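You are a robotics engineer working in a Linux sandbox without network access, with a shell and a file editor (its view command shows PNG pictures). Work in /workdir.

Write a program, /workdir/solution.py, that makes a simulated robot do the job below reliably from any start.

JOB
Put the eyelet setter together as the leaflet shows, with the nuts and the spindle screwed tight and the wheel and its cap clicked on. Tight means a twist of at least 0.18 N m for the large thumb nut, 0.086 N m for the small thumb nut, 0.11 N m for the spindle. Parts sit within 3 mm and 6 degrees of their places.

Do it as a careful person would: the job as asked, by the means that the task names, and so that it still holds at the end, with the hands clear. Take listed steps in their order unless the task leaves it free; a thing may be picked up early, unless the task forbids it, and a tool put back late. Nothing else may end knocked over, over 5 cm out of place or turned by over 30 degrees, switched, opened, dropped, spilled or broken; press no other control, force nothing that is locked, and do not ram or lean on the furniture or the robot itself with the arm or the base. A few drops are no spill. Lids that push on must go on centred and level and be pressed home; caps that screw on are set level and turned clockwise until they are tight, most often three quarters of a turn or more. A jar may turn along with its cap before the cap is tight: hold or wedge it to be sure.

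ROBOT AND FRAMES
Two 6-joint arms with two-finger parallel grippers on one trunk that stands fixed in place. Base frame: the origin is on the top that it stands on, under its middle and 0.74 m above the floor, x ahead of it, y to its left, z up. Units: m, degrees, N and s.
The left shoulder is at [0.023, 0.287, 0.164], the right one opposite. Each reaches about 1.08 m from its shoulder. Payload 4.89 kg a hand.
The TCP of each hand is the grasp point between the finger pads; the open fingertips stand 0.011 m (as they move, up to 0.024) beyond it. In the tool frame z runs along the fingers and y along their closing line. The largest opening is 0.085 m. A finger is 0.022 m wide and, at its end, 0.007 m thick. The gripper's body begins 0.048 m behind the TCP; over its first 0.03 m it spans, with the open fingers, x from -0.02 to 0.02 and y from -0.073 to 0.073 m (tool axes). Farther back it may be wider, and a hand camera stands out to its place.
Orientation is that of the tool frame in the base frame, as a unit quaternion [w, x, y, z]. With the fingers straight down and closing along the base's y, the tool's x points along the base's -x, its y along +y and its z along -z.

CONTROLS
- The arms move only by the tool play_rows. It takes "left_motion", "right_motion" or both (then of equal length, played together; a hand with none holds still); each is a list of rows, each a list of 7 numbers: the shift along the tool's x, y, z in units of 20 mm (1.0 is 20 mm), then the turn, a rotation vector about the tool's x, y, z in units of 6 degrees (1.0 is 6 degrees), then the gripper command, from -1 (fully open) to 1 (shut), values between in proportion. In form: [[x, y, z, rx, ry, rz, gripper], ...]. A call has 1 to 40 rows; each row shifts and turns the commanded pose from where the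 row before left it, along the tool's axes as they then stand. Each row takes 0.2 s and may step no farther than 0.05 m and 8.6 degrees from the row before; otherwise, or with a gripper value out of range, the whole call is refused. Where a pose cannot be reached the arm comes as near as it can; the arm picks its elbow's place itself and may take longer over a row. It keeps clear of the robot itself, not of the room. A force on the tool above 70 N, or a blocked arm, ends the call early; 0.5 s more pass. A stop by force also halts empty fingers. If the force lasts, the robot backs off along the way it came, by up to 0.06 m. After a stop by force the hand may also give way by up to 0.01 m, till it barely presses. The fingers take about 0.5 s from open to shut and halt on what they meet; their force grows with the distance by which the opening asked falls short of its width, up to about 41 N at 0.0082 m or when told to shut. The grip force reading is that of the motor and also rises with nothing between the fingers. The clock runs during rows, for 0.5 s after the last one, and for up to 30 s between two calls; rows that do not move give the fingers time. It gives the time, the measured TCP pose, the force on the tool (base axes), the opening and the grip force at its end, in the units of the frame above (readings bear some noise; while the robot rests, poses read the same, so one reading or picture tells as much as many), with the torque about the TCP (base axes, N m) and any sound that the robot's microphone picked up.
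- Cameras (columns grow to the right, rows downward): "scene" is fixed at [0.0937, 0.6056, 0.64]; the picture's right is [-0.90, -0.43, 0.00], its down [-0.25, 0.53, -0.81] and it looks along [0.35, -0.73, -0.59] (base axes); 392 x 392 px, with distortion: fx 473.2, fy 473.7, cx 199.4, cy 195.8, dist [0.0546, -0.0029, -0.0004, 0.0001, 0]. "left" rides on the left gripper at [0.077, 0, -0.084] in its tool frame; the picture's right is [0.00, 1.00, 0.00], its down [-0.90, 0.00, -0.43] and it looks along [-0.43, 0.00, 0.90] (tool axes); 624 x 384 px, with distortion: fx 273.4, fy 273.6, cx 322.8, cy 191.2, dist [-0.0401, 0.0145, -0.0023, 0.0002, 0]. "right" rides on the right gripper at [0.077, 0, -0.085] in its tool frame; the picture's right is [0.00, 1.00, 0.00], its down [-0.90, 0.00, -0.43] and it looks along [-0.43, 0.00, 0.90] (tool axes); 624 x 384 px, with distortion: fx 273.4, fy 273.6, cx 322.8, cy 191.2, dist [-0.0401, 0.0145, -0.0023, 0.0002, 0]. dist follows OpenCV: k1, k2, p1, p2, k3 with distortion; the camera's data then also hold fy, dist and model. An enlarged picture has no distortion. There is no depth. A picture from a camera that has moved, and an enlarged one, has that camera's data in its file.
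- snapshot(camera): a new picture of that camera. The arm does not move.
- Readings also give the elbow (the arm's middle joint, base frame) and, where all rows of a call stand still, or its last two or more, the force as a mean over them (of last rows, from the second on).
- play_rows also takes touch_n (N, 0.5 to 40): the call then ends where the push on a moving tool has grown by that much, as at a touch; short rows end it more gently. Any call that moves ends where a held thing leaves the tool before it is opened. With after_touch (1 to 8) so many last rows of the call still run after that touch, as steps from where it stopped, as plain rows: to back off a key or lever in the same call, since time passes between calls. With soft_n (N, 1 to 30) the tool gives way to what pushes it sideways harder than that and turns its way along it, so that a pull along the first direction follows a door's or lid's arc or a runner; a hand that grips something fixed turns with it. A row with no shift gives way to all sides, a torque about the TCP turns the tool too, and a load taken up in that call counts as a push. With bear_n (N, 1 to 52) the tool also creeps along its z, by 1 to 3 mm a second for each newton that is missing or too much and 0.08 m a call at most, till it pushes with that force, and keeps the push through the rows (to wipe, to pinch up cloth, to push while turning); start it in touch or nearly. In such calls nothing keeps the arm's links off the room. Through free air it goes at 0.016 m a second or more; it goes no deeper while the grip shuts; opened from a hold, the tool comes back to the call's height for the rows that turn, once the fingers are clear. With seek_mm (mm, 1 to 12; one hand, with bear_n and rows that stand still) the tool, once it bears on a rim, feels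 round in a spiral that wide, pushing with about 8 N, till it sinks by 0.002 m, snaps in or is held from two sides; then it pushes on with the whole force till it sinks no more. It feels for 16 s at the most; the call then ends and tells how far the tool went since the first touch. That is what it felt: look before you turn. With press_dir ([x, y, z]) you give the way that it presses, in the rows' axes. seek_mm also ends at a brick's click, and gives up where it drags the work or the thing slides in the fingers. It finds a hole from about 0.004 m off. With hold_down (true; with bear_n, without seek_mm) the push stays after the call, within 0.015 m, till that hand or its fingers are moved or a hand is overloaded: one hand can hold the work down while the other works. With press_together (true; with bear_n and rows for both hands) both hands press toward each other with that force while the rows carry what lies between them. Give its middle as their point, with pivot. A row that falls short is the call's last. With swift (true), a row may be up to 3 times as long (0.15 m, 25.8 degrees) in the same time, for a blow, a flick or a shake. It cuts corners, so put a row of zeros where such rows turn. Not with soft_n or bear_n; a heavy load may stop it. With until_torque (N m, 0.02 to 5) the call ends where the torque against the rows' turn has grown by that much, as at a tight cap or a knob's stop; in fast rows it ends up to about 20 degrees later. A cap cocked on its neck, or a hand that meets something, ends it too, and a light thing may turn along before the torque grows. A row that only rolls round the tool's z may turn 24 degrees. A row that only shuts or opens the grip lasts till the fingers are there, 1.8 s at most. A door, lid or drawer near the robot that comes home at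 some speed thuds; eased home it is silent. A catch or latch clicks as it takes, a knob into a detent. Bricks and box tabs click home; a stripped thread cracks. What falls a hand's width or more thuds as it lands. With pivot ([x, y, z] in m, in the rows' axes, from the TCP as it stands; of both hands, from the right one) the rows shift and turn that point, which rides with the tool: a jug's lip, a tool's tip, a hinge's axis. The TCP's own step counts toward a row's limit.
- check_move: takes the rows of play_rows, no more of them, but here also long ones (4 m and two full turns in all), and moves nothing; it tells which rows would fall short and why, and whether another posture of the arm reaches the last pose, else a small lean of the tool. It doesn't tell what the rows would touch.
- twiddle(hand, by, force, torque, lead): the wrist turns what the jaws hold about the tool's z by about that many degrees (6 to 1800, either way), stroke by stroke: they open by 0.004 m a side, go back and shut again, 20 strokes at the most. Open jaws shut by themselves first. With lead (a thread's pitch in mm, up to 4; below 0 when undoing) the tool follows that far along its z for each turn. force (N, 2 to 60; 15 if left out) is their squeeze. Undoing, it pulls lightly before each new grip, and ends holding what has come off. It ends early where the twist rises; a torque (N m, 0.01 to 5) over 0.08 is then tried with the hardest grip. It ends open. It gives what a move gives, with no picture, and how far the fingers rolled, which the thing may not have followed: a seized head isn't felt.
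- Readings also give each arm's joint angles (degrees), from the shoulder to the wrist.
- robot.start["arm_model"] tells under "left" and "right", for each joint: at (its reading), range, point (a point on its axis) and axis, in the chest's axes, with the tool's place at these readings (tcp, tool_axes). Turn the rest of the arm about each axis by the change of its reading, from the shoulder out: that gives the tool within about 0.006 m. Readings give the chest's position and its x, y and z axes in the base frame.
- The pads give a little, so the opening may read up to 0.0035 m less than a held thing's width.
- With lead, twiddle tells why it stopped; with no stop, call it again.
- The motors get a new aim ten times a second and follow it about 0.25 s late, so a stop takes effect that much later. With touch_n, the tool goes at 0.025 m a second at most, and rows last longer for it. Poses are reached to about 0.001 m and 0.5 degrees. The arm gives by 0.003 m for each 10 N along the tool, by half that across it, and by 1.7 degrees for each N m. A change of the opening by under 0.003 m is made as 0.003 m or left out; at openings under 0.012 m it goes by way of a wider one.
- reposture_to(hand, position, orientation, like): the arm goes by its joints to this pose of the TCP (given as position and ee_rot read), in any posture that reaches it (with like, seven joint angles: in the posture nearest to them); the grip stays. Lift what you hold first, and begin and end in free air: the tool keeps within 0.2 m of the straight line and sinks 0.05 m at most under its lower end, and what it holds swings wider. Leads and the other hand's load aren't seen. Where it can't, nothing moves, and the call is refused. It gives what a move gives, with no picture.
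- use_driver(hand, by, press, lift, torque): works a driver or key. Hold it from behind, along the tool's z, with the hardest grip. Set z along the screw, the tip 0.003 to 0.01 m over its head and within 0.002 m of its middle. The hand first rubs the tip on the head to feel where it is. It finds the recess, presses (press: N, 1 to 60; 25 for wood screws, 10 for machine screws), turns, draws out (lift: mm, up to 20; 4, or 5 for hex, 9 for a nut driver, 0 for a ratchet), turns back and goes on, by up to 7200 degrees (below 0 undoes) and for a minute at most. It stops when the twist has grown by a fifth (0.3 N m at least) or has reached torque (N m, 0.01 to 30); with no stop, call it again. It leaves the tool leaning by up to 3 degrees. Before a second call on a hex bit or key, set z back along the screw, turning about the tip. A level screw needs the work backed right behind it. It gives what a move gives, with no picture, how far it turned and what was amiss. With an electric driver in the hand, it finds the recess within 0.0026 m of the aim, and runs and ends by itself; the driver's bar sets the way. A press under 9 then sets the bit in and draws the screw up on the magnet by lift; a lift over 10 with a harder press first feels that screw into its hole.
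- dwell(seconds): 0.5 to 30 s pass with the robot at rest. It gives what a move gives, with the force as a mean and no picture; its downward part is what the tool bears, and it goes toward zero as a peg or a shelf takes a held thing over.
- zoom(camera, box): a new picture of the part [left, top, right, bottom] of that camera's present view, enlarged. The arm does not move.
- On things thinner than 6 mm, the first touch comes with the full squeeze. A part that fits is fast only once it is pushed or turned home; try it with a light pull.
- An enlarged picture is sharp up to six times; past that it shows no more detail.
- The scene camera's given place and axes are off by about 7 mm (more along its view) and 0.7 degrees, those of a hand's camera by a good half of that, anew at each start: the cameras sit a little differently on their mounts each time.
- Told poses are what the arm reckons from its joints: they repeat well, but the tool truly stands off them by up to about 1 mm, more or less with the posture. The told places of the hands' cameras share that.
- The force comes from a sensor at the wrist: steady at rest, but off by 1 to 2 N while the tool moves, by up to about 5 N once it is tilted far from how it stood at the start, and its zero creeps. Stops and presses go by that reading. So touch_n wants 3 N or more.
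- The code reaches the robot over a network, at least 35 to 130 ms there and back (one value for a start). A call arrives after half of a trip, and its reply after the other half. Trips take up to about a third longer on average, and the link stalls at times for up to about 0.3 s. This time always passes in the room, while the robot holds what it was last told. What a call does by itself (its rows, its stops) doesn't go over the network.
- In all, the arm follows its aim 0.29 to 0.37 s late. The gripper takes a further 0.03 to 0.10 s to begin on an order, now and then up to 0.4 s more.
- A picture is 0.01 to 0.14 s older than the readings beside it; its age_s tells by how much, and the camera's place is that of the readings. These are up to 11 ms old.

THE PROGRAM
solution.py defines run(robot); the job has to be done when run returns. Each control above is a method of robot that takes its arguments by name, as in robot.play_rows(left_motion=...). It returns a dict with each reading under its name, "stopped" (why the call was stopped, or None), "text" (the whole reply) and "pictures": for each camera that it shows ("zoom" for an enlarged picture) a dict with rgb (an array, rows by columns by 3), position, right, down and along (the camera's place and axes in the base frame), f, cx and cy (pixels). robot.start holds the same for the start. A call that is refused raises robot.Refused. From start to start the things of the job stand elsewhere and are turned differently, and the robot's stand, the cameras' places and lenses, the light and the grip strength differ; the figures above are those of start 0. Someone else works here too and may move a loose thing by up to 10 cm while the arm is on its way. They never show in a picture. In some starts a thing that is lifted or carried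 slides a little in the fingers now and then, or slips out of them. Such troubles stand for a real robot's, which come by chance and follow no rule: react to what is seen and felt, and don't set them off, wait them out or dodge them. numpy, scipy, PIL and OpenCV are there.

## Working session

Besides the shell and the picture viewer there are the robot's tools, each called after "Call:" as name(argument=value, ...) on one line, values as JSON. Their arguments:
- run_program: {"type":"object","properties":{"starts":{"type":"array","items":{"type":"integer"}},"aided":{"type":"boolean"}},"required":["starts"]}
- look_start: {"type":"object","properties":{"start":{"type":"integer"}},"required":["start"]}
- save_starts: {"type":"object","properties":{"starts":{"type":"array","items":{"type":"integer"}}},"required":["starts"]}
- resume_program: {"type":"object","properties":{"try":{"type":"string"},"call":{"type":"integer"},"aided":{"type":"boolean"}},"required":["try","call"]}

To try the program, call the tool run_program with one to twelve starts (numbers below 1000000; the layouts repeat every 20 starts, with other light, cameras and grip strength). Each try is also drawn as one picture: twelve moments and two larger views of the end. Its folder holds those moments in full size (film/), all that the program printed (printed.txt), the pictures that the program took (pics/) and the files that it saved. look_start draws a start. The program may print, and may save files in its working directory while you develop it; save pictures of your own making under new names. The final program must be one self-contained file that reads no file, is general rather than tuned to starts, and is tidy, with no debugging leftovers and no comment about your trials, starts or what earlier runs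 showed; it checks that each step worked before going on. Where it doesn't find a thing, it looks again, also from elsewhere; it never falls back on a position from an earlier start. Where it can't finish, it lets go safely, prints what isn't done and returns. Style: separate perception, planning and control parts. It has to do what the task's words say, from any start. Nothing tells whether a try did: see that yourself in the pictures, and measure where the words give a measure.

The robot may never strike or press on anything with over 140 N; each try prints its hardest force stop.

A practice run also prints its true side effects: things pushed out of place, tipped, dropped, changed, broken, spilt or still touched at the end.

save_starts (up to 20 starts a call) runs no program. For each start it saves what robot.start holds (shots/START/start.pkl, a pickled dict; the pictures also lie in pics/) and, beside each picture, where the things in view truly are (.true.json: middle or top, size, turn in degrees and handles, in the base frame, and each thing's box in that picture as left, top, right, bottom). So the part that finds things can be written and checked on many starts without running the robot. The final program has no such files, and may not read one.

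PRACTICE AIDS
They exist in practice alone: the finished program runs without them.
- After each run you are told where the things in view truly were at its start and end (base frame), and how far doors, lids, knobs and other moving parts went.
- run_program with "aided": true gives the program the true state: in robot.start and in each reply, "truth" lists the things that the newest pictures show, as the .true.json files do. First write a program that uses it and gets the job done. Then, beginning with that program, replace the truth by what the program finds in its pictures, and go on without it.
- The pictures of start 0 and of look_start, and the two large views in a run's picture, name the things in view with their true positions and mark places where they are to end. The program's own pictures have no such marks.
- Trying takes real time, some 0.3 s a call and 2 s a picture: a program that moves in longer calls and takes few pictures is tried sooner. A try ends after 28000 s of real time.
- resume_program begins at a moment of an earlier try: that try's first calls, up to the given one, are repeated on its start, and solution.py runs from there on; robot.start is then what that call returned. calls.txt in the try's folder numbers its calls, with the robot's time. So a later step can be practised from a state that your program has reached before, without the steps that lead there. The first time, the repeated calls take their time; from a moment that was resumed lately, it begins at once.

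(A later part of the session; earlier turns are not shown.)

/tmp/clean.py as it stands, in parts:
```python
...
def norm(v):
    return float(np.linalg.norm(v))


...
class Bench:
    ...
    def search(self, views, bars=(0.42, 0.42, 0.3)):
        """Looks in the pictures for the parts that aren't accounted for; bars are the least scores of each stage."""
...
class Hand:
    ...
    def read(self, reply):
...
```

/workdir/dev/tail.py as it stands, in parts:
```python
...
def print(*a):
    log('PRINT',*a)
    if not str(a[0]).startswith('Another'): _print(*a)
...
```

Call:
run_program(starts=[90,91,92,93,94,95,96,97,98,99])

```text
start 90: the program ran to its end; ended at 1151 s after 758 calls; force stops 0; side effects: none; picture: runs/049_start90/film.png
truly, at the start (base frame, m): lower die middle [0.43, 0.145, 0.037], turned -90.0 degrees; cloth fence middle [0.132, -0.017, 0.009], turned 100.0 degrees; return spring middle [0.415, 0.293, 0.029], turned 159.0 degrees; buffer middle [0.328, -0.11, 0.015], turned -22.0 degrees; return spring middle [0.243, 0.035, 0.029], turned 60.0 degrees; buffer middle [0.285, -0.125, 0.015], turned -90.0 degrees; ram plate middle [0.26, 0.225, 0.016], turned -2.0 degrees; top punch middle [0.445, -0.047, 0.028], turned 30.0 degrees; yoke middle [0.257, -0.28, 0.016], turned 134.0 degrees; large thumb nut middle [0.244, -0.096, 0.016], turned 1.0 degrees; small thumb nut middle [0.375, 0.293, 0.016], turned -10.0 degrees; spindle middle [0.364, -0.283, 0.022], turned 131.0 degrees; hand wheel middle [0.252, 0.318, 0.02], turned 35.0 degrees; hub cap middle [0.455, -0.232, 0.015], turned 122.0 degrees; leaflet middle [0.584, 0.01, 0.142], turned -90.0 degrees; blue project board middle [0.42, 0.01, 0.019],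 turned -90.0 degrees
truly, at the end (base frame, m): lower die middle [0.319, 0.009, 0.031], turned -119.0 degrees; cloth fence middle [0.367, 0.009, 0.038], turned -90.0 degrees; return spring middle [0.319, -0.038, 0.051], turned 115.0 degrees; return spring middle [0.318, 0.057, 0.051], turned 76.0 degrees; ram plate middle [0.319, 0.009, 0.078], turned -90.0 degrees; top punch middle [0.32, 0.009, 0.078], turned 44.0 degrees; yoke middle [0.319, 0.009, 0.113], turned -90.0 degrees; large thumb nut middle [0.319, -0.039, 0.127], turned -151.0 degrees; large thumb nut middle [0.319, 0.057, 0.127], turned 155.0 degrees; small thumb nut middle [0.367, -0.01, 0.052], turned -119.0 degrees; hand wheel middle [0.319, 0.009, 0.151], turned -10.0 degrees; hub cap middle [0.319, 0.009, 0.162], turned -148.0 degrees
The eyelet setter is put together.

start 91: the program ran to its end; ended at 1273 s after 812 calls; force stops 0; side effects: none; picture: runs/049_start91/film.png
truly, at the start (base frame, m): lower die middle [0.43, 0.045, 0.037], turned -90.0 degrees; cloth fence middle [0.192, -0.059, 0.016], turned 142.0 degrees; return spring middle [0.353, 0.145, 0.029], turned -111.0 degrees; buffer middle [0.248, 0.189, 0.015], turned 126.0 degrees; return spring middle [0.484, -0.375, 0.029], turned 14.0 degrees; buffer middle [0.213, -0.224, 0.015], turned 163.0 degrees; ram plate middle [0.26, 0.125, 0.016], turned -2.0 degrees; top punch middle [0.24, -0.266, 0.028], turned 147.0 degrees; yoke middle [0.268, -0.374, 0.016], turned 38.0 degrees; large thumb nut middle [0.24, -0.165, 0.016], turned -64.0 degrees; small thumb nut middle [0.195, 0.183, 0.016], turned 169.0 degrees; spindle middle [0.426, -0.149, 0.022], turned 129.0 degrees; hand wheel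 middle [0.422, 0.165, 0.02], turned 11.0 degrees; hub cap middle [0.297, -0.264, 0.015], turned -133.0 degrees; leaflet middle [0.584, -0.09, 0.142], turned -90.0 degrees; blue project board middle [0.42, -0.09, 0.019], turned -90.0 degrees
truly, at the end (base frame, m): lower die middle [0.318, -0.09, 0.031], turned -105.0 degrees; cloth fence middle [0.366, -0.089, 0.038], turned -90.0 degrees; return spring middle [0.317, -0.138, 0.051], turned -81.0 degrees; return spring middle [0.317, -0.042, 0.051], turned 73.0 degrees; buffer middle [0.318, -0.042, 0.091], turned 133.0 degrees; ram plate middle [0.318, -0.089, 0.078], turned -90.0 degrees; yoke middle [0.318, -0.09, 0.113], turned 90.0 degrees; large thumb nut middle [0.318, -0.138, 0.127], turned 80.0 degrees; large thumb nut middle [0.318, -0.042, 0.127], turned 141.0 degrees; small thumb nut middle [0.366, -0.11, 0.052], turned 103.0 degrees; spindle middle [0.318, -0.09, 0.126], turned 123.0 degrees; hand wheel middle [0.318, -0.09, 0.151], turned -19.0 degrees; hub cap middle [0.318, -0.09, 0.162], turned -103.0 degrees
Another attempt, since the return spring wasn't where the jaws closed.
Another attempt, since the return spring wasn't where the jaws closed.
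The eyelet setter is put together.

start 92: the program ran to its end; ended at 1352 s after 1000 calls; force stops 0; side effects: none; picture: runs/049_start92/film.png
truly, at the start (base frame, m): lower die middle [0.43, 0.095, 0.037], turned -90.0 degrees; cloth fence middle [0.164, -0.062, 0.016], turned -10.0 degrees; return spring middle [0.348, 0.231, 0.029], turned 147.0 degrees; buffer middle [0.438, 0.039, 0.015], turned 174.0 degrees; return spring middle [0.373, -0.294, 0.029], turned -178.0 degrees; buffer middle [0.285, -0.175, 0.015], turned -90.0 degrees; ram plate middle [0.195, 0.233, 0.016], turned 19.0 degrees; top punch middle [0.252, -0.329, 0.028], turned 125.0 degrees; yoke middle [0.26, -0.255, 0.016], turned 3.0 degrees; large thumb nut middle [0.202, 0.012, 0.016], turned 68.0 degrees; large thumb nut middle [0.237, -0.132, 0.016], turned -88.0 degrees; small thumb nut middle [0.327, -0.151, 0.016], turned -92.0 degrees; spindle middle [0.369, -0.337, 0.022], turned -52.0 degrees; hand wheel middle [0.418, 0.192, 0.02], turned 169.0 degrees; hub cap middle [0.291, -0.33, 0.015], turned -159.0 degrees; leaflet middle [0.584, -0.04, 0.142], turned -90.0 degrees
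truly, at the end (base frame, m): lower die middle [0.318, -0.04, 0.031], turned -107.0 degrees; cloth fence middle [0.365, -0.041, 0.038], turned -90.0 degrees; return spring middle [0.317, -0.087, 0.051], turned -126.0 degrees; buffer middle [0.318, -0.088, 0.091], turned 168.0 degrees; return spring middle [0.317, 0.008, 0.051], turned -178.0 degrees; ram plate middle [0.318, -0.04, 0.078], turned -90.0 degrees; yoke middle [0.317, -0.041, 0.113], turned 90.0 degrees; large thumb nut middle [0.317, -0.088, 0.127], turned -166.0 degrees; large thumb nut middle [0.318, 0.008, 0.127], turned 87.0 degrees; small thumb nut middle [0.366, -0.06, 0.052], turned -80.0 degrees; hand wheel middle [0.317, -0.041, 0.151], turned 140.0 degrees; hub cap middle [0.317, -0.041, 0.162], turned -115.0 degrees
Another attempt, since the return spring wasn't where the jaws closed.
Another attempt, since the return spring wasn't where the jaws closed.
Another attempt, since the return spring wasn't where the jaws closed.
Another attempt, since the return spring wasn't where the jaws closed.
Another attempt, since the return spring wasn't where the jaws closed.
Another attempt, since the top punch slipped from the fingers.
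The eyelet setter is put together.

start 93: the program ran to its end; ended at 1158 s after 730 calls; force stops 0; side effects: none; picture: runs/049_start93/film.png
truly, at the start (base frame, m): lower die middle [0.48, 0.195, 0.037], turned -90.0 degrees; cloth fence middle [0.261, 0.015, 0.016], turned -16.0 degrees; return spring middle [0.506, 0.146, 0.029], turned -30.0 degrees; buffer middle [0.284, 0.315, 0.015], turned -115.0 degrees; return spring middle [0.493, -0.196, 0.029], turned 114.0 degrees; buffer middle [0.335, -0.075, 0.015], turned -90.0 degrees; ram plate middle [0.336, 0.296, 0.016], turned -90.0 degrees; top punch middle [0.506, -0.027, 0.028], turned 35.0 degrees; yoke middle [0.329, -0.25, 0.016], turned -30.0 degrees; large thumb nut middle [0.118, 0.06, 0.007], turned 52.0 degrees; large thumb nut middle [0.275, -0.042, 0.016], turned 46.0 degrees; small thumb nut middle [0.486, 0.361, 0.016], turned -74.0 degrees; spindle middle [0.537, -0.217, 0.022], turned -178.0 degrees; hand wheel middle [0.459, 0.264, 0.02], turned -54.0 degrees; hub cap middle [0.294, 0.123, 0.015], turned -90.0 degrees; leaflet middle [0.634, 0.06, 0.142], turned -90.0 degrees
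truly, at the end (base frame, m): lower die middle [0.367, 0.059, 0.031], turned -120.0 degrees; cloth fence middle [0.416, 0.059, 0.038], turned -90.0 degrees; return spring middle [0.368, 0.108, 0.051], turned -44.0 degrees; return spring middle [0.368, 0.011, 0.051], turned -171.0 degrees; ram plate middle [0.368, 0.06, 0.078], turned 90.0 degrees; top punch middle [0.367, 0.06, 0.078], turned 50.0 degrees; yoke middle [0.368, 0.06, 0.113], turned 90.0 degrees; large thumb nut middle [0.368, 0.012, 0.127], turned -88.0 degrees; large thumb nut middle [0.368, 0.108, 0.127], turned -158.0 degrees; small thumb nut middle [0.416, 0.04, 0.052], turned -15.0 degrees; hand wheel middle [0.368, 0.06, 0.151], turned -69.0 degrees; hub cap middle [0.368, 0.06, 0.162], turned -75.0 degrees
Another attempt, since something is in the way at the ram plate.
The eyelet setter is put together.

start 94: the program ran to its end; ended at 1330 s after 926 calls; force stops 0; side effects: none; picture: runs/049_start94/film.png
truly, at the start (base frame, m): lower die middle [0.48, 0.195, 0.037], turned -90.0 degrees; cloth fence middle [0.268, 0.083, 0.016], turned -24.0 degrees; return spring middle [0.351, 0.204, 0.029], turned 118.0 degrees; buffer middle [0.501, -0.03, 0.015], turned -166.0 degrees; return spring middle [0.478, -0.246, 0.029], turned 155.0 degrees; buffer middle [0.266, -0.005, 0.015], turned 126.0 degrees; ram plate middle [0.285, 0.315, 0.016], turned -91.0 degrees; top punch middle [0.463, -0.004, 0.028], turned 115.0 degrees; yoke middle [0.414, -0.126, 0.016], turned 107.0 degrees; large thumb nut middle [0.219, -0.046, 0.016], turned 60.0 degrees; large thumb nut middle [0.265, -0.075, 0.016], turned 90.0 degrees; small thumb nut middle [0.395,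 0.376, 0.016], turned 143.0 degrees; spindle middle [0.423, -0.23, 0.022], turned -7.0 degrees; hand wheel middle [0.462, 0.339, 0.02], turned 66.0 degrees; hub cap middle [0.316, -0.205, 0.015], turned -78.0 degrees; leaflet middle [0.634, 0.06, 0.142], turned -90.0 degrees
truly, at the end (base frame, m): lower die middle [0.367, 0.059, 0.031], turned -120.0 degrees; cloth fence middle [0.416, 0.059, 0.038], turned -90.0 degrees; return spring middle [0.367, 0.107, 0.051], turned 103.0 degrees; return spring middle [0.368, 0.012, 0.051], turned -161.0 degrees; ram plate middle [0.368, 0.059, 0.078], turned 90.0 degrees; yoke middle [0.368, 0.059, 0.113], turned 90.0 degrees; large thumb nut middle [0.368, 0.011, 0.127], turned -153.0 degrees; large thumb nut middle [0.368, 0.107, 0.127], turned -71.0 degrees; small thumb nut middle [0.416, 0.039, 0.052], turned -152.0 degrees; hand wheel middle [0.368, 0.059, 0.151], turned 22.0 degrees; hub cap middle [0.368, 0.059, 0.162], turned -48.0 degrees
Another attempt, since the cloth fence slipped from the fingers.
Another attempt, since the spindle wasn't where the jaws closed.
Another attempt, since the spindle wasn't where the jaws closed.
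Another attempt, since the spindle wasn't where the jaws closed.
Another attempt, since the spindle wasn't where the jaws closed.
Another attempt, since the spindle wasn't where the jaws closed.
Another attempt, since the spindle wasn't where the jaws closed.
Another attempt, since the spindle wasn't where the jaws closed.
The eyelet setter is put together.

start 95: the program ran to its end; ended at 1147 s after 730 calls; force stops 0; side effects: none; picture: runs/049_start95/film.png
truly, at the start (base frame, m): lower die middle [0.43, 0.095, 0.037], turned -90.0 degrees; cloth fence middle [0.17, 0.002, 0.016], turned -173.0 degrees; return spring middle [0.503, 0.212, 0.029], turned -53.0 degrees; buffer middle [0.147, 0.204, 0.011], turned -93.0 degrees; return spring middle [0.337, -0.33, 0.029], turned 136.0 degrees; buffer middle [0.24, -0.129, 0.015], turned 60.0 degrees; ram plate middle [0.263, 0.157, 0.016], turned -14.0 degrees; top punch middle [0.242, -0.331, 0.028], turned -152.0 degrees; yoke middle [0.26, -0.255, 0.016], turned 3.0 degrees; large thumb nut middle [0.175, 0.08, 0.016], turned -26.0 degrees; large thumb nut middle [0.215, -0.175, 0.016], turned 90.0 degrees; small thumb nut middle [0.456, 0.271, 0.016], turned 31.0 degrees; spindle middle [0.39, -0.191, 0.022], turned -11.0 degrees; hand wheel middle [0.304, 0.239, 0.02], turned 170.0 degrees; hub cap middle [0.294, -0.181, 0.015], turned -86.0 degrees; leaflet middle [0.584, -0.04, 0.142], turned -90.0 degrees
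truly, at the end (base frame, m): lower die middle [0.319, -0.04, 0.031], turned -105.0 degrees; cloth fence middle [0.367, -0.04, 0.038], turned -90.0 degrees; return spring middle [0.318, -0.088, 0.051], turned -80.0 degrees; ram plate middle [0.319, -0.04, 0.078], turned -90.0 degrees; yoke middle [0.319, -0.04, 0.113], turned 90.0 degrees; large thumb nut middle [0.318, -0.088, 0.127], turned 120.0 degrees; large thumb nut middle [0.318, 0.008, 0.127], turned -104.0 degrees; small thumb nut middle [0.366, -0.06, 0.052], turned -74.0 degrees; hand wheel middle [0.319, -0.04, 0.151], turned 141.0 degrees; hub cap middle [0.319, -0.04, 0.162], turned -72.0 degrees
The eyelet setter is put together.

start 96: the program ran to its end; ended at 1101 s after 729 calls; force stops 0; side effects: none; picture: runs/049_start96/film.png
truly, at the start (base frame, m): lower die middle [0.48, 0.045, 0.037], turned -90.0 degrees; cloth fence middle [0.273, -0.055, 0.016], turned 74.0 degrees; return spring middle [0.462, -0.013, 0.029], turned -125.0 degrees; buffer middle [0.382, -0.223, 0.015], turned 161.0 degrees; return spring middle [0.472, -0.188, 0.029], turned -117.0 degrees; buffer middle [0.337, -0.201, 0.015], turned -93.0 degrees; ram plate middle [0.328, 0.074, 0.016], turned -67.0 degrees; top punch middle [0.506, -0.344, 0.028], turned -115.0 degrees; yoke middle [0.325, -0.382, 0.016], turned 137.0 degrees; large thumb nut middle [0.153, -0.204, 0.007], turned -88.0 degrees; large thumb nut middle [0.287, -0.194, 0.016], turned -91.0 degrees; small thumb nut middle [0.247, 0.189, 0.016], turned 2.0 degrees; spindle middle [0.468, -0.387, 0.022], turned -63.0 degrees; hand wheel middle [0.313, 0.194, 0.02], turned 13.0 degrees; hub cap middle [0.431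, -0.333, 0.015], turned 34.0 degrees; leaflet middle [0.634, -0.09, 0.142], turned -90.0 degrees
truly, at the end (base frame, m): lower die middle [0.369, -0.09, 0.031], turned -105.0 degrees; cloth fence middle [0.417, -0.09, 0.038], turned -90.0 degrees; return spring middle [0.369, -0.139, 0.051], turned -138.0 degrees; buffer middle [0.369, -0.138, 0.091], turned -134.0 degrees; return spring middle [0.368, -0.042, 0.051], turned -9.0 degrees; ram plate middle [0.369, -0.09, 0.078], turned -90.0 degrees; top punch middle [0.369, -0.09, 0.078], turned -71.0 degrees; yoke middle [0.369, -0.09, 0.113], turned -90.0 degrees; large thumb nut middle [0.369, -0.138, 0.127], turned 71.0 degrees; large thumb nut middle [0.368, -0.042, 0.127], turned 77.0 degrees; small thumb nut middle [0.417, -0.11, 0.052], turned -72.0 degrees; spindle middle [0.369, -0.09, 0.126], turned -53.0 degrees; hand wheel middle [0.369, -0.09, 0.151], turned -16.0 degrees; hub cap middle [0.369, -0.09, 0.162], turned 64.0 degrees
Another attempt, since the large thumb nut slipped from the fingers.
Another attempt, since the spindle slipped from the fingers.
The eyelet setter is put together.

start 97: the program ran to its end; ended at 1130 s after 715 calls; force stops 0; side effects: none; picture: runs/049_start97/film.png
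truly, at the start (base frame, m): lower die middle [0.48, 0.095, 0.037], turned -90.0 degrees; cloth fence middle [0.248, -0.02, 0.016], turned -92.0 degrees; return spring middle [0.375, 0.069, 0.029], turned 49.0 degrees; buffer middle [0.357, 0.115, 0.015], turned -41.0 degrees; return spring middle [0.519, -0.279, 0.029], turned -46.0 degrees; buffer middle [0.335, -0.147, 0.015], turned -15.0 degrees; ram plate middle [0.411, 0.266, 0.016], turned -86.0 degrees; top punch middle [0.44, -0.166, 0.028], turned -29.0 degrees; yoke middle [0.293, -0.254, 0.016], turned -75.0 degrees; large thumb nut middle [0.204, 0.101, 0.013], turned -79.0 degrees; large thumb nut middle [0.268, -0.126, 0.016], turned -31.0 degrees; small thumb nut middle [0.529, 0.246, 0.016], turned -43.0 degrees; spindle middle [0.397, -0.317, 0.022], turned 131.0 degrees; hand wheel middle [0.481, 0.162, 0.02], turned -17.0 degrees; hub cap middle [0.418, 0.076, 0.015], turned -127.0 degrees; leaflet middle [0.634, -0.04, 0.142], turned -90.0 degrees
truly, at the end (base frame, m): lower die middle [0.369, -0.04, 0.031], turned -107.0 degrees; cloth fence middle [0.417, -0.04, 0.038], turned -90.0 degrees; return spring middle [0.368, 0.008, 0.051], turned 59.0 degrees; return spring middle [0.368, -0.088, 0.051], turned -20.0 degrees; buffer middle [0.368, 0.008, 0.091], turned -58.0 degrees; ram plate middle [0.368, -0.04, 0.078], turned -90.0 degrees; yoke middle [0.369, -0.039, 0.113], turned 90.0 degrees; large thumb nut middle [0.368, -0.088, 0.127], turned -114.0 degrees; large thumb nut middle [0.368, 0.008, 0.127], turned 129.0 degrees; small thumb nut middle [0.416, -0.06, 0.052], turned -154.0 degrees; spindle middle [0.369, -0.039, 0.126], turned 65.0 degrees; hand wheel middle [0.369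, -0.039, 0.151], turned -17.0 degrees; hub cap middle [0.369, -0.039, 0.162], turned -171.0 degrees
Another attempt, since the ram plate slipped from the fingers.
The eyelet setter is put together.

start 98: the program ran to its end; ended at 1166 s after 759 calls; force stops 0; side effects: none; picture: runs/049_start98/film.png
truly, at the start (base frame, m): lower die middle [0.43, 0.045, 0.037], turned -90.0 degrees; cloth fence middle [0.166, -0.102, 0.016], turned 162.0 degrees; return spring middle [0.257, 0.083, 0.029], turned 89.0 degrees; buffer middle [0.361, 0.177, 0.015], turned 80.0 degrees; return spring middle [0.458, -0.363, 0.029], turned -81.0 degrees; buffer middle [0.259, -0.215, 0.015], turned -60.0 degrees; ram plate middle [0.22, 0.209, 0.016], turned 55.0 degrees; top punch middle [0.392, 0.023, 0.028], turned -153.0 degrees; yoke middle [0.275, -0.354, 0.016], turned 104.0 degrees; large thumb nut middle [0.116, 0.026, 0.007], turned 98.0 degrees; large thumb nut middle [0.215, -0.225, 0.016], turned 90.0 degrees; small thumb nut middle [0.297, 0.078, 0.016], turned 102.0 degrees; spindle middle [0.332, -0.258, 0.022], turned -3.0 degrees; hand wheel middle [0.45, 0.184, 0.02], turned -13.0 degrees; hub cap middle [0.422, -0.036, 0.015], turned 62.0 degrees; leaflet middle [0.584, -0.09, 0.142], turned -90.0 degrees
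truly, at the end (base frame, m): lower die middle [0.318, -0.09, 0.031], turned -107.0 degrees; cloth fence middle [0.365, -0.09, 0.038], turned -90.0 degrees; return spring middle [0.317, -0.042, 0.051], turned 81.0 degrees; return spring middle [0.317, -0.137, 0.051], turned -37.0 degrees; ram plate middle [0.317, -0.091, 0.078], turned -90.0 degrees; top punch middle [0.318, -0.091, 0.078], turned 147.0 degrees; yoke middle [0.317, -0.09, 0.113], turned 90.0 degrees; large thumb nut middle [0.317, -0.138, 0.127], turned 24.0 degrees; large thumb nut middle [0.318, -0.042, 0.127], turned -69.0 degrees; small thumb nut middle [0.365, -0.11, 0.052], turned 29.0 degrees; hand wheel middle [0.317, -0.09, 0.151], turned -43.0 degrees; hub cap middle [0.317, -0.09, 0.162], turned 122.0 degrees
Another attempt, since the yoke slipped from the fingers.
The eyelet setter is put together.

start 99: the program ran to its end; ended at 1119 s after 682 calls; force stops 0; side effects: none; picture: runs/049_start99/film.png
truly, at the start (base frame, m): lower die middle [0.48, 0.095, 0.037], turned -90.0 degrees; cloth fence middle [0.253, -0.009, 0.016], turned -43.0 degrees; return spring middle [0.45, 0.28, 0.029], turned -96.0 degrees; buffer middle [0.325, 0.224, 0.015], turned 10.0 degrees; return spring middle [0.455, -0.341, 0.029], turned 86.0 degrees; buffer middle [0.323, -0.157, 0.015], turned 127.0 degrees; ram plate middle [0.39, 0.195, 0.016], turned -88.0 degrees; top punch middle [0.414, 0.098, 0.028], turned -15.0 degrees; yoke middle [0.345, -0.307, 0.016], turned -76.0 degrees; large thumb nut middle [0.096, 0.043, 0.007], turned 115.0 degrees; large thumb nut middle [0.265, -0.175, 0.016], turned 90.0 degrees; small thumb nut middle [0.459, 0.201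, 0.016], turned -32.0 degrees; spindle middle [0.428, -0.29, 0.022], turned -57.0 degrees; hand wheel middle [0.54, 0.232, 0.02], turned -88.0 degrees; hub cap middle [0.486, -0.138, 0.015], turned 159.0 degrees; leaflet middle [0.634, -0.04, 0.142], turned -90.0 degrees
truly, at the end (base frame, m): lower die middle [0.368, -0.041, 0.031], turned -105.0 degrees; cloth fence middle [0.416, -0.041, 0.038], turned -90.0 degrees; return spring middle [0.368, -0.089, 0.051], turned -141.0 degrees; return spring middle [0.367, 0.007, 0.051], turned 146.0 degrees; ram plate middle [0.368, -0.041, 0.078], turned -90.0 degrees; top punch middle [0.367, -0.041, 0.078], turned -30.0 degrees; yoke middle [0.368, -0.041, 0.113], turned 90.0 degrees; large thumb nut middle [0.368, -0.089, 0.127], turned 132.0 degrees; large thumb nut middle [0.368, 0.007, 0.127], turned -107.0 degrees; small thumb nut middle [0.416, -0.061, 0.052], turned -125.0 degrees; hand wheel middle [0.368, -0.041, 0.151], turned -118.0 degrees; hub cap middle [0.368, -0.041, 0.162], turned 114.0 degrees
The eyelet setter is put together.
```

```bash
cd /workdir; ls runs/049_start94 runs/049_start94/film; ls runs/049_start94/pics | wc -l; ls runs/049_start94/pics | tail -8; cat runs/049_start94/printed.txt; cat dev/mont.py
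```

```text
runs/049_start94:
calls.txt
film
film.png
pics
printed.txt
solution.py

runs/049_start94/film:
00_0s.png
01_37s.png
02_96s.png
03_137s.png
04_223s.png
05_307s.png
06_472s.png
07_654s.png
08_811s.png
09_955s.png
10_1187s.png
11_1330s.png
310
961_zoom.json
961_zoom.png
965_zoom.json
965_zoom.png
967_zoom.json
967_zoom.png
985_zoom.json
985_zoom.png
Another attempt, since the cloth fence slipped from the fingers.
Another attempt, since the spindle wasn't where the jaws closed.
Another attempt, since the spindle wasn't where the jaws closed.
Another attempt, since the spindle wasn't where the jaws closed.
Another attempt, since the spindle wasn't where the jaws closed.
Another attempt, since the spindle wasn't where the jaws closed.
Another attempt, since the spindle wasn't where the jaws closed.
Another attempt, since the spindle wasn't where the jaws closed.
The eyelet setter is put together.
import sys,cv2,numpy as np
# mont.py out cols scale files...
out,cols,sc=sys.argv[1],int(sys.argv[2]),float(sys.argv[3])
ims=[]
for f in sys.argv[4:]:
    im=cv2.imread(f)
    if im is None: continue
    im=cv2.resize(im,None,fx=sc,fy=sc,interpolation=cv2.INTER_AREA)
    cv2.putText(im,f.split('/')[-1][:-4],(3,14),0,0.5,(0,255,255),1); ims.append(im)
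h=max(i.shape[0] for i in ims); w=max(i.shape[1] for i in ims)
rows=(len(ims)+cols-1)//cols
o=np.zeros((rows*h,cols*w,3),np.uint8)
for k,i in enumerate(ims): o[k//cols*h:k//cols*h+i.shape[0],k%cols*w:k%cols*w+i.shape[1]]=i
cv2.imwrite(out,o)
```

View /workdir/runs/049_start94/film.png

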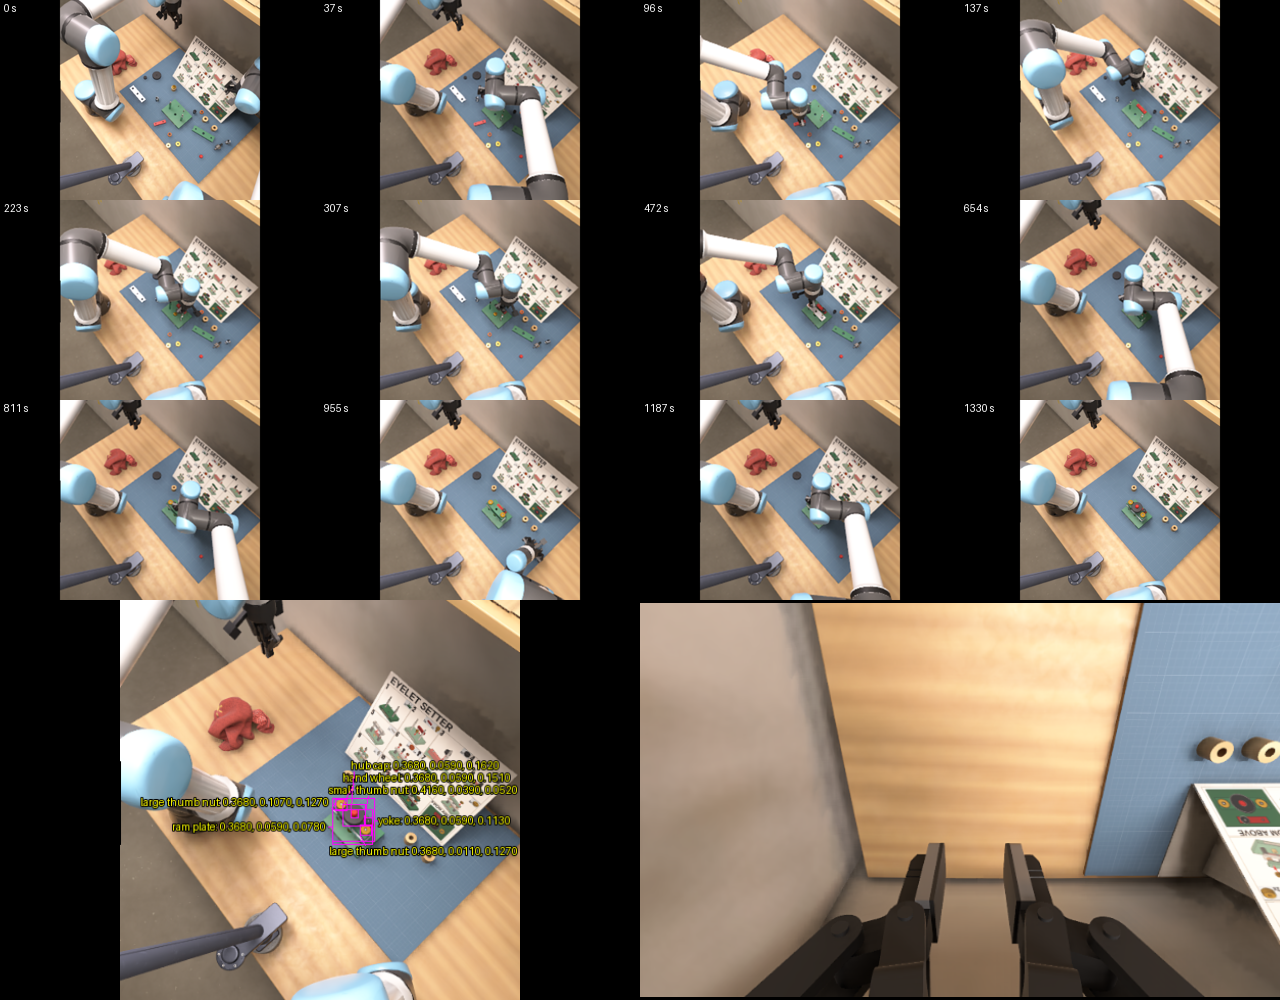

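```bash
cd /workdir && awk '$2>900 && $2<1150 && /zoom/' runs/049_start94/calls.txt | tr '\n' ';' | cut -c1-1500; ls runs/049_start94/pics/*.png | wc -l; ls runs/049_start94/pics/*.png | sed 's/.*\///' | tr '\n' ' ' | cut -c1-3000
```

```text
614 904.2 s zoom;620 911.3 s zoom;624 912.9 s zoom;628 915.6 s zoom;632 919.6 s zoom;640 931.7 s zoom;646 938.9 s zoom;650 940.4 s zoom;654 943.4 s zoom;658 947.3 s zoom;666 959.4 s zoom;672 966.6 s zoom;676 968.2 s zoom;680 970.5 s zoom;684 974.5 s zoom;692 986.5 s zoom;698 993.6 s zoom;702 995.2 s zoom;706 998.0 s zoom;710 1001.9 s zoom;718 1014.5 s zoom;724 1021.6 s zoom;728 1023.2 s zoom;732 1026.2 s zoom;736 1030.1 s zoom;744 1042.2 s zoom;750 1049.3 s zoom;754 1050.9 s zoom;758 1053.2 s zoom;762 1057.2 s zoom;770 1070.2 s zoom;774 1075.0 s zoom;775 1075.8 s zoom;783 1088.7 s zoom;790 1095.8 s zoom;794 1102.5 s zoom;796 1104.0 s zoom;
155
000_left.png 000_right.png 000_scene.png 006_zoom.png 007_zoom.png 010_zoom.png 014_zoom.png 017_zoom.png 021_zoom.png 025_zoom.png 026_zoom.png 031_zoom.png 032_zoom.png 036_zoom.png 037_zoom.png 043_zoom.png 047_zoom.png 050_zoom.png 054_zoom.png 058_zoom.png 059_zoom.png 064_zoom.png 065_zoom.png 069_zoom.png 070_zoom.png 078_zoom.png 086_zoom.png 094_zoom.png 098_zoom.png 103_zoom.png 107_zoom.png 116_zoom.png 120_zoom.png 123_zoom.png 126_zoom.png 137_zoom.png 142_zoom.png 150_zoom.png 154_zoom.png 156_zoom.png 166_zoom.png 170_zoom.png 178_zoom.png 182_zoom.png 184_zoom.png 251_zoom.png 255_zoom.png 262_zoom.png 267_zoom.png 269_zoom.png 279_zoom.png 285_zoom.png 292_zoom.png 297_zoom.png 299_zoom.png 302_zoom.png 319_zoom.png 325_zoom.png 333_zoom.png 337_zoom.png 339_zoom.png 344_zoom.png 355_zoom.png 360_zoom.png 367_zoom.png 371_zoom.png 373_zoom.png 382_zoom.png 388_zoom.png 395_zoom.png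 399_zoom.png 401_zoom.png 431_zoom.png 435_zoom.png 442_zoom.png 446_zoom.png 448_zoom.png 457_zoom.png 461_zoom.png 468_zoom.png 472_zoom.png 474_zoom.png 477_zoom.png 482_zoom.png 492_zoom.png 496_zoom.png 503_zoom.png 507_zoom.png 510_zoom.png 513_zoom.png 563_zoom.png 567_zoom.png 574_zoom.png 578_zoom.png 580_zoom.png 583_zoom.png 616_zoom.png 621_zoom.png 625_zoom.png 629_zoom.png 633_zoom.png 641_zoom.png 647_zoom.png 651_zoom.png 655_zoom.png 659_zoom.png 668_zoom.png 674_zoom.png 678_zoom.png 682_zoom.png 686_zoom.png 694_zoom.png 700_zoom.png 704_zoom.png 708_zoom.png 712_zoom.png 721_zoom.png 727_zoom.png 731_zoom.png 735_zoom.png 739_zoom.png 747_zoom.png 753_zoom.png 757_zoom.png 761_zoom.png 765_zoom.png 774_zoom.png 780_zoom.png 784_zoom.png 788_zoom.png 792_zoom.png 800_zoom.png 806_zoom.png 810_zoom.png 814_zoom.png 818_zoom.png 827_zoom.png 831_zoom.png 832_zoom.png 840_zoom.png 847_zoom.png 851_zoom.png 853_zoom.png 892_zoom.png 898_zoom.png 905_zoom.png 909_zoom.png 911_zoom.png 914_zoom.png 948_zoom.png 954_zoom.png 961_zoom.png 965_zoom.png 967_zoom.png 985_zoom.png 
```

```bash
cd /workdir/runs/049_start94/pics && python3 /workdir/dev/mont.py /workdir/pics/m1.png 3 0.75 641_zoom.png 647_zoom.png 674_zoom.png 700_zoom.png 727_zoom.png 753_zoom.png 780_zoom.png 806_zoom.png 827_zoom.png; cd /workdir; cat src/d_see.py
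```

```text
# ======================================================================================
# Perception: pictures, and fitting shapes to their edges
# ======================================================================================

def told_camera(picture):
    axes = np.array([picture["right"], picture["down"], picture["along"]]).T
    return Pose(picture["position"], Rotation.from_matrix(axes).as_matrix())


@dataclass
class CameraFix:
    """How a hand's camera really sits, in the frame in which it is told to sit."""
    pose: Pose = field(default_factory=Pose)


class View:
    """A picture without distortion, and the camera that took it."""

    def __init__(self, picture, fix, tool, gap):
        self.picture, self.fix, self.tool, self.gap = picture, fix, tool, gap
        self.rgb = np.ascontiguousarray(picture["rgb"])
        self.f, self.centre = picture["f"], np.array([picture["cx"], picture["cy"]])
        self.size = np.array(self.rgb.shape[1::-1])
        self.told = told_camera(picture)
        self.smooth = cv2.GaussianBlur(self.rgb.astype(np.float32), (0, 0), 0.8)
        self.fingers = Thing(Kind("fingers", Shape(finger_boxes(gap))), tool)

    @property
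    def pose(self):
        return self.told @ self.fix.pose

    @cached_property
    def colours(self):
        return colour_masks(self)

    def shrunk(self, scale):
        rgb = cv2.resize(self.rgb, None, fx=scale, fy=scale, interpolation=cv2.INTER_AREA)
        cx, cy = (self.centre + 0.5) * scale - 0.5
        picture = {**self.picture, "rgb": rgb, "f": self.f * scale, "cx": cx, "cy": cy}
        return View(picture, self.fix, self.tool, self.gap)

    def project(self, points):
        seen = self.pose.local(points)
        return seen[..., :2] / np.maximum(seen[..., 2:], 1e-3) * self.f + self.centre

    def shows(self, pixels, border=3):
        return ((pixels > border) & (pixels < self.size - 1 - border)).all(axis=-1)

    def pixel_size(self, point):
        return max(float(self.pose.local(point)[2]), 0.02) / self.f

    def rays(self, pixels):
        flat = (np.asarray(pixels, float) - self.centre) / self.f
        return np.concatenate([flat, np.ones_like(flat[..., :1])], axis=-1) @ self.pose.R.T

    def on_level(self, pixels, z):
        """Where the rays through the pixels meet the level z."""
        eye, rays = self.pose.p, self.rays(pixels)
        return eye + rays * (z - eye[2]) / np.minimum(rays[..., 2:], -0.05)

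    def on_surface(self, pixels, thing):
        """Where the rays through the pixels first meet a thing, and which of them do."""
        pose, shape = self.pose, thing.kind.shape
        depths = norm(thing.middle - pose.p) + np.arange(-shape.radius, shape.radius, 0.4 * MM)
        points = pose.p + unit(self.rays(pixels))[:, None] * depths[:, None]
        inside = shape.contains(thing.pose.local(points), 0.4 * MM)
        return points[np.arange(len(points)), inside.argmax(axis=1)], inside.any(axis=1)

    def sample(self, image, pixels):
        pixels = pixels.astype(np.float32)
        return cv2.remap(image, pixels[..., 0], pixels[..., 1], cv2.INTER_LINEAR, borderMode=cv2.BORDER_REPLICATE)

    def cover(self, things, grown=0):
        """The pixels that the things take up, and those so many pixels around them."""
        mask = np.zeros(self.rgb.shape[:2], np.uint8)
        for thing in things:
            for hull in thing.kind.shape.hulls:
                pixels = np.clip(self.project(thing.pose.at(hull)), -2e4, 2e4)
                cv2.fillConvexPoly(mask, cv2.convexHull(pixels.round().astype(np.int32)), 1)
        if grown:
            mask = cv2.dilate(mask, cv2.getStructuringElement(cv2.MORPH_ELLIPSE, (2 * grown + 1, 2 * grown + 1)))
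        return mask.astype(bool)

    def outline(self, thing, others=()):
        """The points of a thing's edges that this picture shows, and their tangents, in the thing's frame."""
        eye = self.pose.p
        points, tangents = thing.kind.shape.edges(thing.pose.local(eye))
        rays = unit(points - thing.pose.local(eye))
        keep = self.shows(self.project(thing.pose.at(points))) & (np.abs((rays * tangents).sum(axis=1)) < 0.98)
        points, tangents = points[keep], tangents[keep]
        keep = ~thing.kind.shape.hides(points, thing.pose.local(eye))
        toward = unit(eye - thing.middle)
        for other in (self.fingers, *others):
            apart = norm(np.cross(other.middle - thing.middle, toward))
            if other is not thing and apart < other.kind.shape.radius + thing.kind.shape.radius:
                margin = 1.0 * MM if other is self.fingers else -0.12 * MM
                keep[keep] = ~other.hides(thing.pose.at(points[keep]), eye, margin)
        return points[keep], tangents[keep]

    def normals(self, points, tangents):
        pixels = self.project(points)
        along = unit(self.project(points + tangents * 0.1 * MM) - pixels)
        return pixels, np.c_[-along[:, 1], along[:, 0]]

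    def nearest_edges(self, pixels, normals, reach):
        """Along each normal: how many pixels away the likeliest edge lies, and how clear it is (0 to 1)."""
        steps = np.arange(-reach - 2, reach + 3)
        along = np.c_[normals[:, 1], -normals[:, 0]]
        strips = [self.sample(self.smooth, (pixels + side * along)[:, None] + normals[:, None] * steps[:, None])
                  for side in (-1.5, 0, 1.5)]
        profile = sum(strips) / 3
        across = np.linalg.norm(profile[:, 2:] - profile[:, :-2], axis=2) / 2
        askew = np.linalg.norm(strips[2] - strips[0], axis=2)[:, 2:-2] / 3
        slope, steps = across[:, 1:-1], steps[2:-2]
        peak = (slope >= across[:, :-2]) & (slope > across[:, 2:])
        clear = peak * slope ** 2 / (slope ** 2 + (2 * askew) ** 2 + 9)
        best = (clear * slope / (slope + 5) * np.exp(-(steps / reach) ** 2)).argmax(axis=1)
        rows = np.arange(len(best))
        a, b, c = (across[rows, best + k] for k in range(3))
        return steps[best] + np.clip((a - c) / np.minimum(2 * (a - 2 * b + c), -1e-6), -0.5, 0.5), clear[rows, best]


def leeway(across=50.0, up=0.4, tilt=0.15, spin=30.0):
    """How far a pose may be off: millimetres along, and degrees about, the level axes and the vertical."""
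    return np.r_[across * MM, across * MM, up * MM, np.radians([tilt, tilt, spin])]


def twist_between(a, b):
    return np.r_[b.p - a.p, Rotation.from_matrix(b.R @ a.R.T).as_rotvec()]


def edge_equations(view, pose, points, tangents, reach):
    """How the edge points move with a twist of the pose and of the camera, where they should go, and their weight."""
    points = pose.at(points)
    pixels, normals = view.normals(points, tangents @ pose.R.T)
    size = view.pixel_size(points.mean(axis=0))
    offsets, clear = view.nearest_edges(pixels, normals, int(np.clip(np.ceil(reach / size), 2, 40)))
    seen = view.pose.local(points)
    in_camera = np.c_[normals, -(normals * seen[:, :2]).sum(axis=1) / seen[:, 2]] * view.f / seen[:, 2:]
    in_world = in_camera @ view.pose.R.T
    turned = view.fix.pose.R.T
    jacobian = np.c_[in_world, np.cross(points - pose.p, in_world), -in_camera @ turned,
                     -np.cross(seen, in_camera) @ turned]
    noise = max(0.6, 0.15 * MM / size)
    weights = clear * min(1.0, 60 / len(points))
    return jacobian / noise, offsets / noise, weights, np.full(len(points), reach / size / noise)


def fit(views, things, spread, reach=2.0 * MM, others=(), near=None, fix=None, axes=np.eye(3)):
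    """Moves the things, as one body, till their edges lie on those of the pictures; gives their new poses.

    spread says how far they may be off along and about the axes, and near = (point, distance) favours the edges
    around a point. With fix, the camera's mount is put right as well.
    """
    first = Pose(things[0].middle)
    frame, relative = first, [first.inverse() @ thing.pose for thing in things]
    unknowns = 12 if fix else 6
    weighed = block_diag(axes, axes, np.eye(6)) / np.r_[spread, [6 * MM] * 3, np.radians([0.6] * 3)]
    stiffness = (weighed @ weighed.T)[:unknowns, :unknowns]
    reaches = np.r_[np.geomspace(reach, 0.3 * MM, 4 + int(np.log2(1 + reach / MM))), 0.3 * MM]
    for step, reach in enumerate(reaches):
        if step % 3 == 0:
            moved = [Thing(thing.kind, frame @ pose) for thing, pose in zip(things, relative)]
            outlines = []
            for view in views:
                found = [(pose, *view.outline(thing, [*moved, *others])) for thing, pose in zip(moved, relative)]
                points = np.vstack([pose.at(p) for pose, p, _ in found])
                if len(points) >= 8:
                    outlines.append((view, points, np.vstack([t @ pose.R.T for pose, _, t in found])))
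        if not outlines:
            break
        equations = [edge_equations(view, frame, points, tangents, reach) for view, points, tangents in outlines]
        jacobian, offsets, weights, scale = (np.concatenate(column) for column in zip(*equations))
        jacobian = jacobian[:, :unknowns]
        if near:
            apart = np.linalg.norm(frame.at(np.vstack([points for _, points, _ in outlines])) - near[0], axis=1)
            weights = weights * 4 / (1 + (apart / near[1]) ** 4)
        so_far = np.r_[twist_between(first, frame), twist_between(Pose(), fix.pose) if fix else []]
        change = np.zeros(unknowns)
        for shrink in 0.7 ** np.arange(1, 7):
            robust = weights / (1 + ((offsets - jacobian @ change) / np.maximum(1.0, scale * shrink)) ** 2)
            change = np.linalg.solve(jacobian.T @ (jacobian * robust[:, None]) + stiffness,
                                     jacobian.T @ (robust * offsets) - stiffness @ so_far)
        frame = frame.nudged(change[:6])
        if fix:
            fix.pose = fix.pose.nudged(change[6:])
    return [frame @ pose for pose in relative]
```

View /workdir/pics/m1.png

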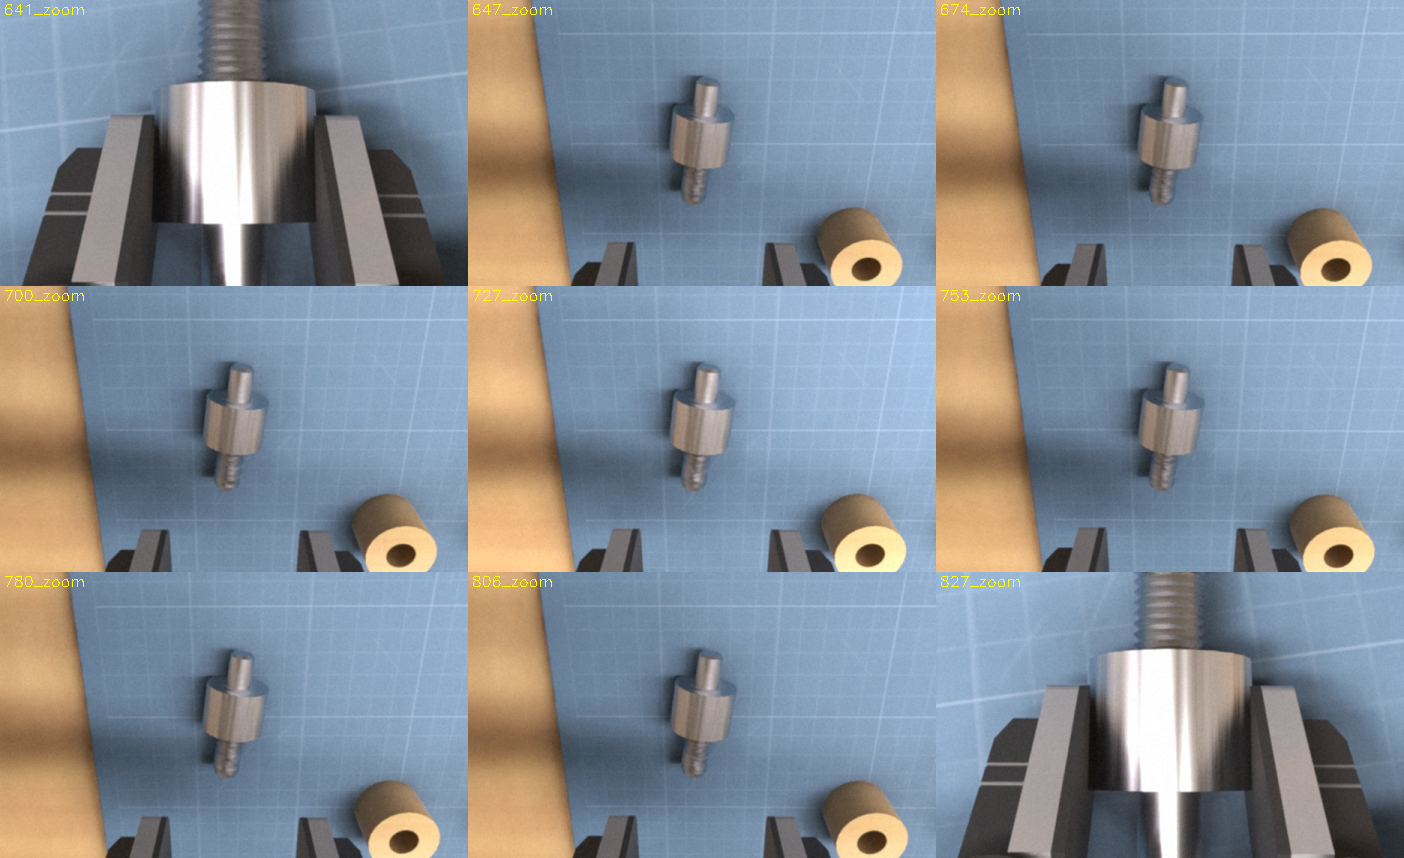

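```bash
cd /workdir && python3 - <<'E'
import glob,re,collections,numpy as np
D=collections.defaultdict(list)
for f in sorted(glob.glob('runs/04[0-8]_start*/log.txt')):
    kind=None; L=open(f).read().split('\n'); tilt=0
    for i,l in enumerate(L):
        m=re.search(r' close (.*?) (-?[\d.]+) \[.*\] t([\d.]+)',l)
        if m: kind=m.group(1); tilt=round(float(m.group(3))/90)*90
        m=re.search(r' jaws (-?[\d.]+) off \[(.*)\]',l)
        if m:
            off=np.array(m.group(2).split(),float); D[kind,tilt].append((float(m.group(1)),np.linalg.norm(off),"wasn't where" in L[i+1],f[5:16]))
for k,v in sorted(D.items()):
    s=np.array([x[0] for x in v]); o=np.array([x[1] for x in v])
    print(k,len(v),'score',np.percentile(s,[0,10,50]).round(2),'off',np.percentile(o,[50,90,100]).round(2),'rej',[(x[0],round(x[1],1),x[3]) for x in v if x[2]][:8])
E
for s in 91 92; do ls runs/049_start$s/pics/*.png | sed 's/.*\///;s/_zoom.png//' | tr '\n' ' ' | cut -c1-700; echo; done
```

```text
('buffer', 0) 89 score [0.17 0.59 0.64] off [0.59 0.97 1.62] rej [(0.2, np.float64(1.5), '040_start67'), (0.17, np.float64(1.6), '042_start76'), (0.52, np.float64(0.9), '045_start70')]
('buffer', 90) 5 score [0.62 0.63 0.65] off [0.47 0.51 0.51] rej []
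('cloth fence', 0) 53 score [0.09 0.76 0.86] off [0.66 1.07 2.  ] rej [(0.09, np.float64(2.0), '042_start73'), (0.16, np.float64(0.2), '045_start69'), (0.12, np.float64(0.3), '045_start71')]
('cloth fence', 90) 6 score [0.66 0.68 0.77] off [0.64 0.93 1.02] rej []
('hand wheel', 0) 43 score [0.13 0.67 0.73] off [0.52 1.04 1.31] rej [(0.13, np.float64(1.3), '042_start72')]
('hub cap', 0) 39 score [0.53 0.67 0.69] off [0.51 0.79 1.27] rej []
('hub cap', 180) 8 score [0.21 0.21 0.22] off [1.66 1.86 1.89] rej [(0.24, np.float64(0.8), '045_start67'), (0.24, np.float64(1.6), '045_start67'), (0.23, np.float64(1.8), '045_start67'), (0.22, np.float64(1.8), '045_start67'), (0.22, np.float64(1.7), '045_start67'), (0.21, np.float64(1.9), '045_start67'), (0.21, np.float64(1.6), '045_start67')]
('large thumb nut', 0) 96 score [0.   0.72 0.78] off [0.55 0.94 1.74] rej [(0.0, np.float64(0.0), '043_start87')]
('large thumb nut', 90) 5 score [0.28 0.47 0.76] off [0.77 1.02 1.14] rej [(0.28, np.float64(0.8), '046_start67')]
('large thumb nut', 180) 5 score [0.3  0.43 0.67] off [0.67 1.68 1.75] rej []
('lower die', 0) 43 score [0.65 0.68 0.71] off [0.59 0.9  1.03] rej []
('lower die', 90) 8 score [0.57 0.59 0.69] off [0.68 1.14 1.34] rej []
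('ram plate', 0) 47 score [0.74 0.81 0.87] off [0.69 1.26 1.63] rej []
('return spring', 0) 105 score [0.04 0.7  0.78] off [0.54 1.02 2.31] rej [(0.26, np.float64(1.5), '040_start69'), (0.04, np.float64(1.2), '042_start71'), (0.12, np.float64(2.3), '043_start85')]
('return spring', 90) 22 score [0.   0.   0.74] off [0.9  1.72 2.21] rej [(0.0, np.float64(0.7), '046_start64'), (0.0, np.float64(0.7), '046_start74'), (0.0, np.float64(0.3), '046_start74'), (0.0, np.float64(0.2), '046_start74'), (0.0, np.float64(2.2), '046_start74'), (0.0, np.float64(1.5), '046_start74')]
('small thumb nut', 0) 48 score [0.   0.65 0.7 ] off [0.54 0.82 0.96] rej [(0.0, np.float64(0.0), '045_start65'), (0.0, np.float64(0.0), '045_start68')]
('small thumb nut', 90) 7 score [0.24 0.37 0.63] off [0.53 1.6  2.43] rej [(0.24, np.float64(0.3), '045_start71'), (0.46, np.float64(2.4), '045_start71')]
('small thumb nut', 180) 2 score [0.44 0.46 0.54] off [0.46 0.79 0.87] rej []
('spindle', 0) 41 score [0.81 0.84 0.88] off [0.57 0.96 1.34] rej []
('spindle', 90) 74 score [0.59 0.71 0.83] off [0.71 1.42 2.18] rej [(0.9, np.float64(2.2), '042_start74')]
('top punch', 0) 51 score [0.   0.52 0.63] off [0.58 0.86 1.14] rej [(0.0, np.float64(0.6), '043_start88')]
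('top punch', 90) 11 score [0.5  0.54 0.65] off [0.45 0.83 1.25] rej []
('yoke', 0) 44 score [0.74 0.79 0.82] off [0.58 0.89 1.41] rej []
000_left.png 000_right.png 000_scene.png 005 006 010 014 017 021 025 026 031 032 036 037 043 047 050 054 058 059 064 065 069 070 075 084 089 091 095 104 112 120 124 127 136 141 148 153 155 230 235 242 248 252 257 261 267 275 279 281 285 296 300 301 306 307 311 312 318 319 323 324 328 329 334 342 348 353 357 361 369 374 381 388 393 395 398 406 410 418 422 424 435 441 449 454 463 470 475 477 485 489 496 501 503 511 517 525 530 531 539 546 550 552 561 565 573 577 584 592 596 598 601 610 614 622 626 628 663 667 674 678 680 727 731 739 743 744 752 759 764 766 800 806 814 818 820 835 841 848 852 854 869 

000_left.png 000_right.png 000_scene.png 005 006 010 013 017 020 025 026 030 031 035 036 042 046 049 053 057 058 062 063 068 069 074 083 087 090 099 1006 1014 1018 1025 1032 1036 1038 1041 1057 106 115 119 121 125 127 136 143 151 156 158 223 227 235 239 241 251 257 265 271 275 279 283 288 296 302 307 311 315 319 320 324 325 329 330 337 338 342 343 347 348 355 359 363 367 375 380 387 395 401 406 410 414 422 428 433 437 441 449 455 459 464 468 476 480 488 495 499 501 511 515 523 527 534 542 546 548 551 555 563 569 576 580 582 591 597 604 608 610 614 616 659 665 673 677 678 687 694 701 705 709 713 721 725 726 735 742 746 748 756 760 768 772 774 782 786 793 797 799 826 830 837 841 843 871 875 88
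```

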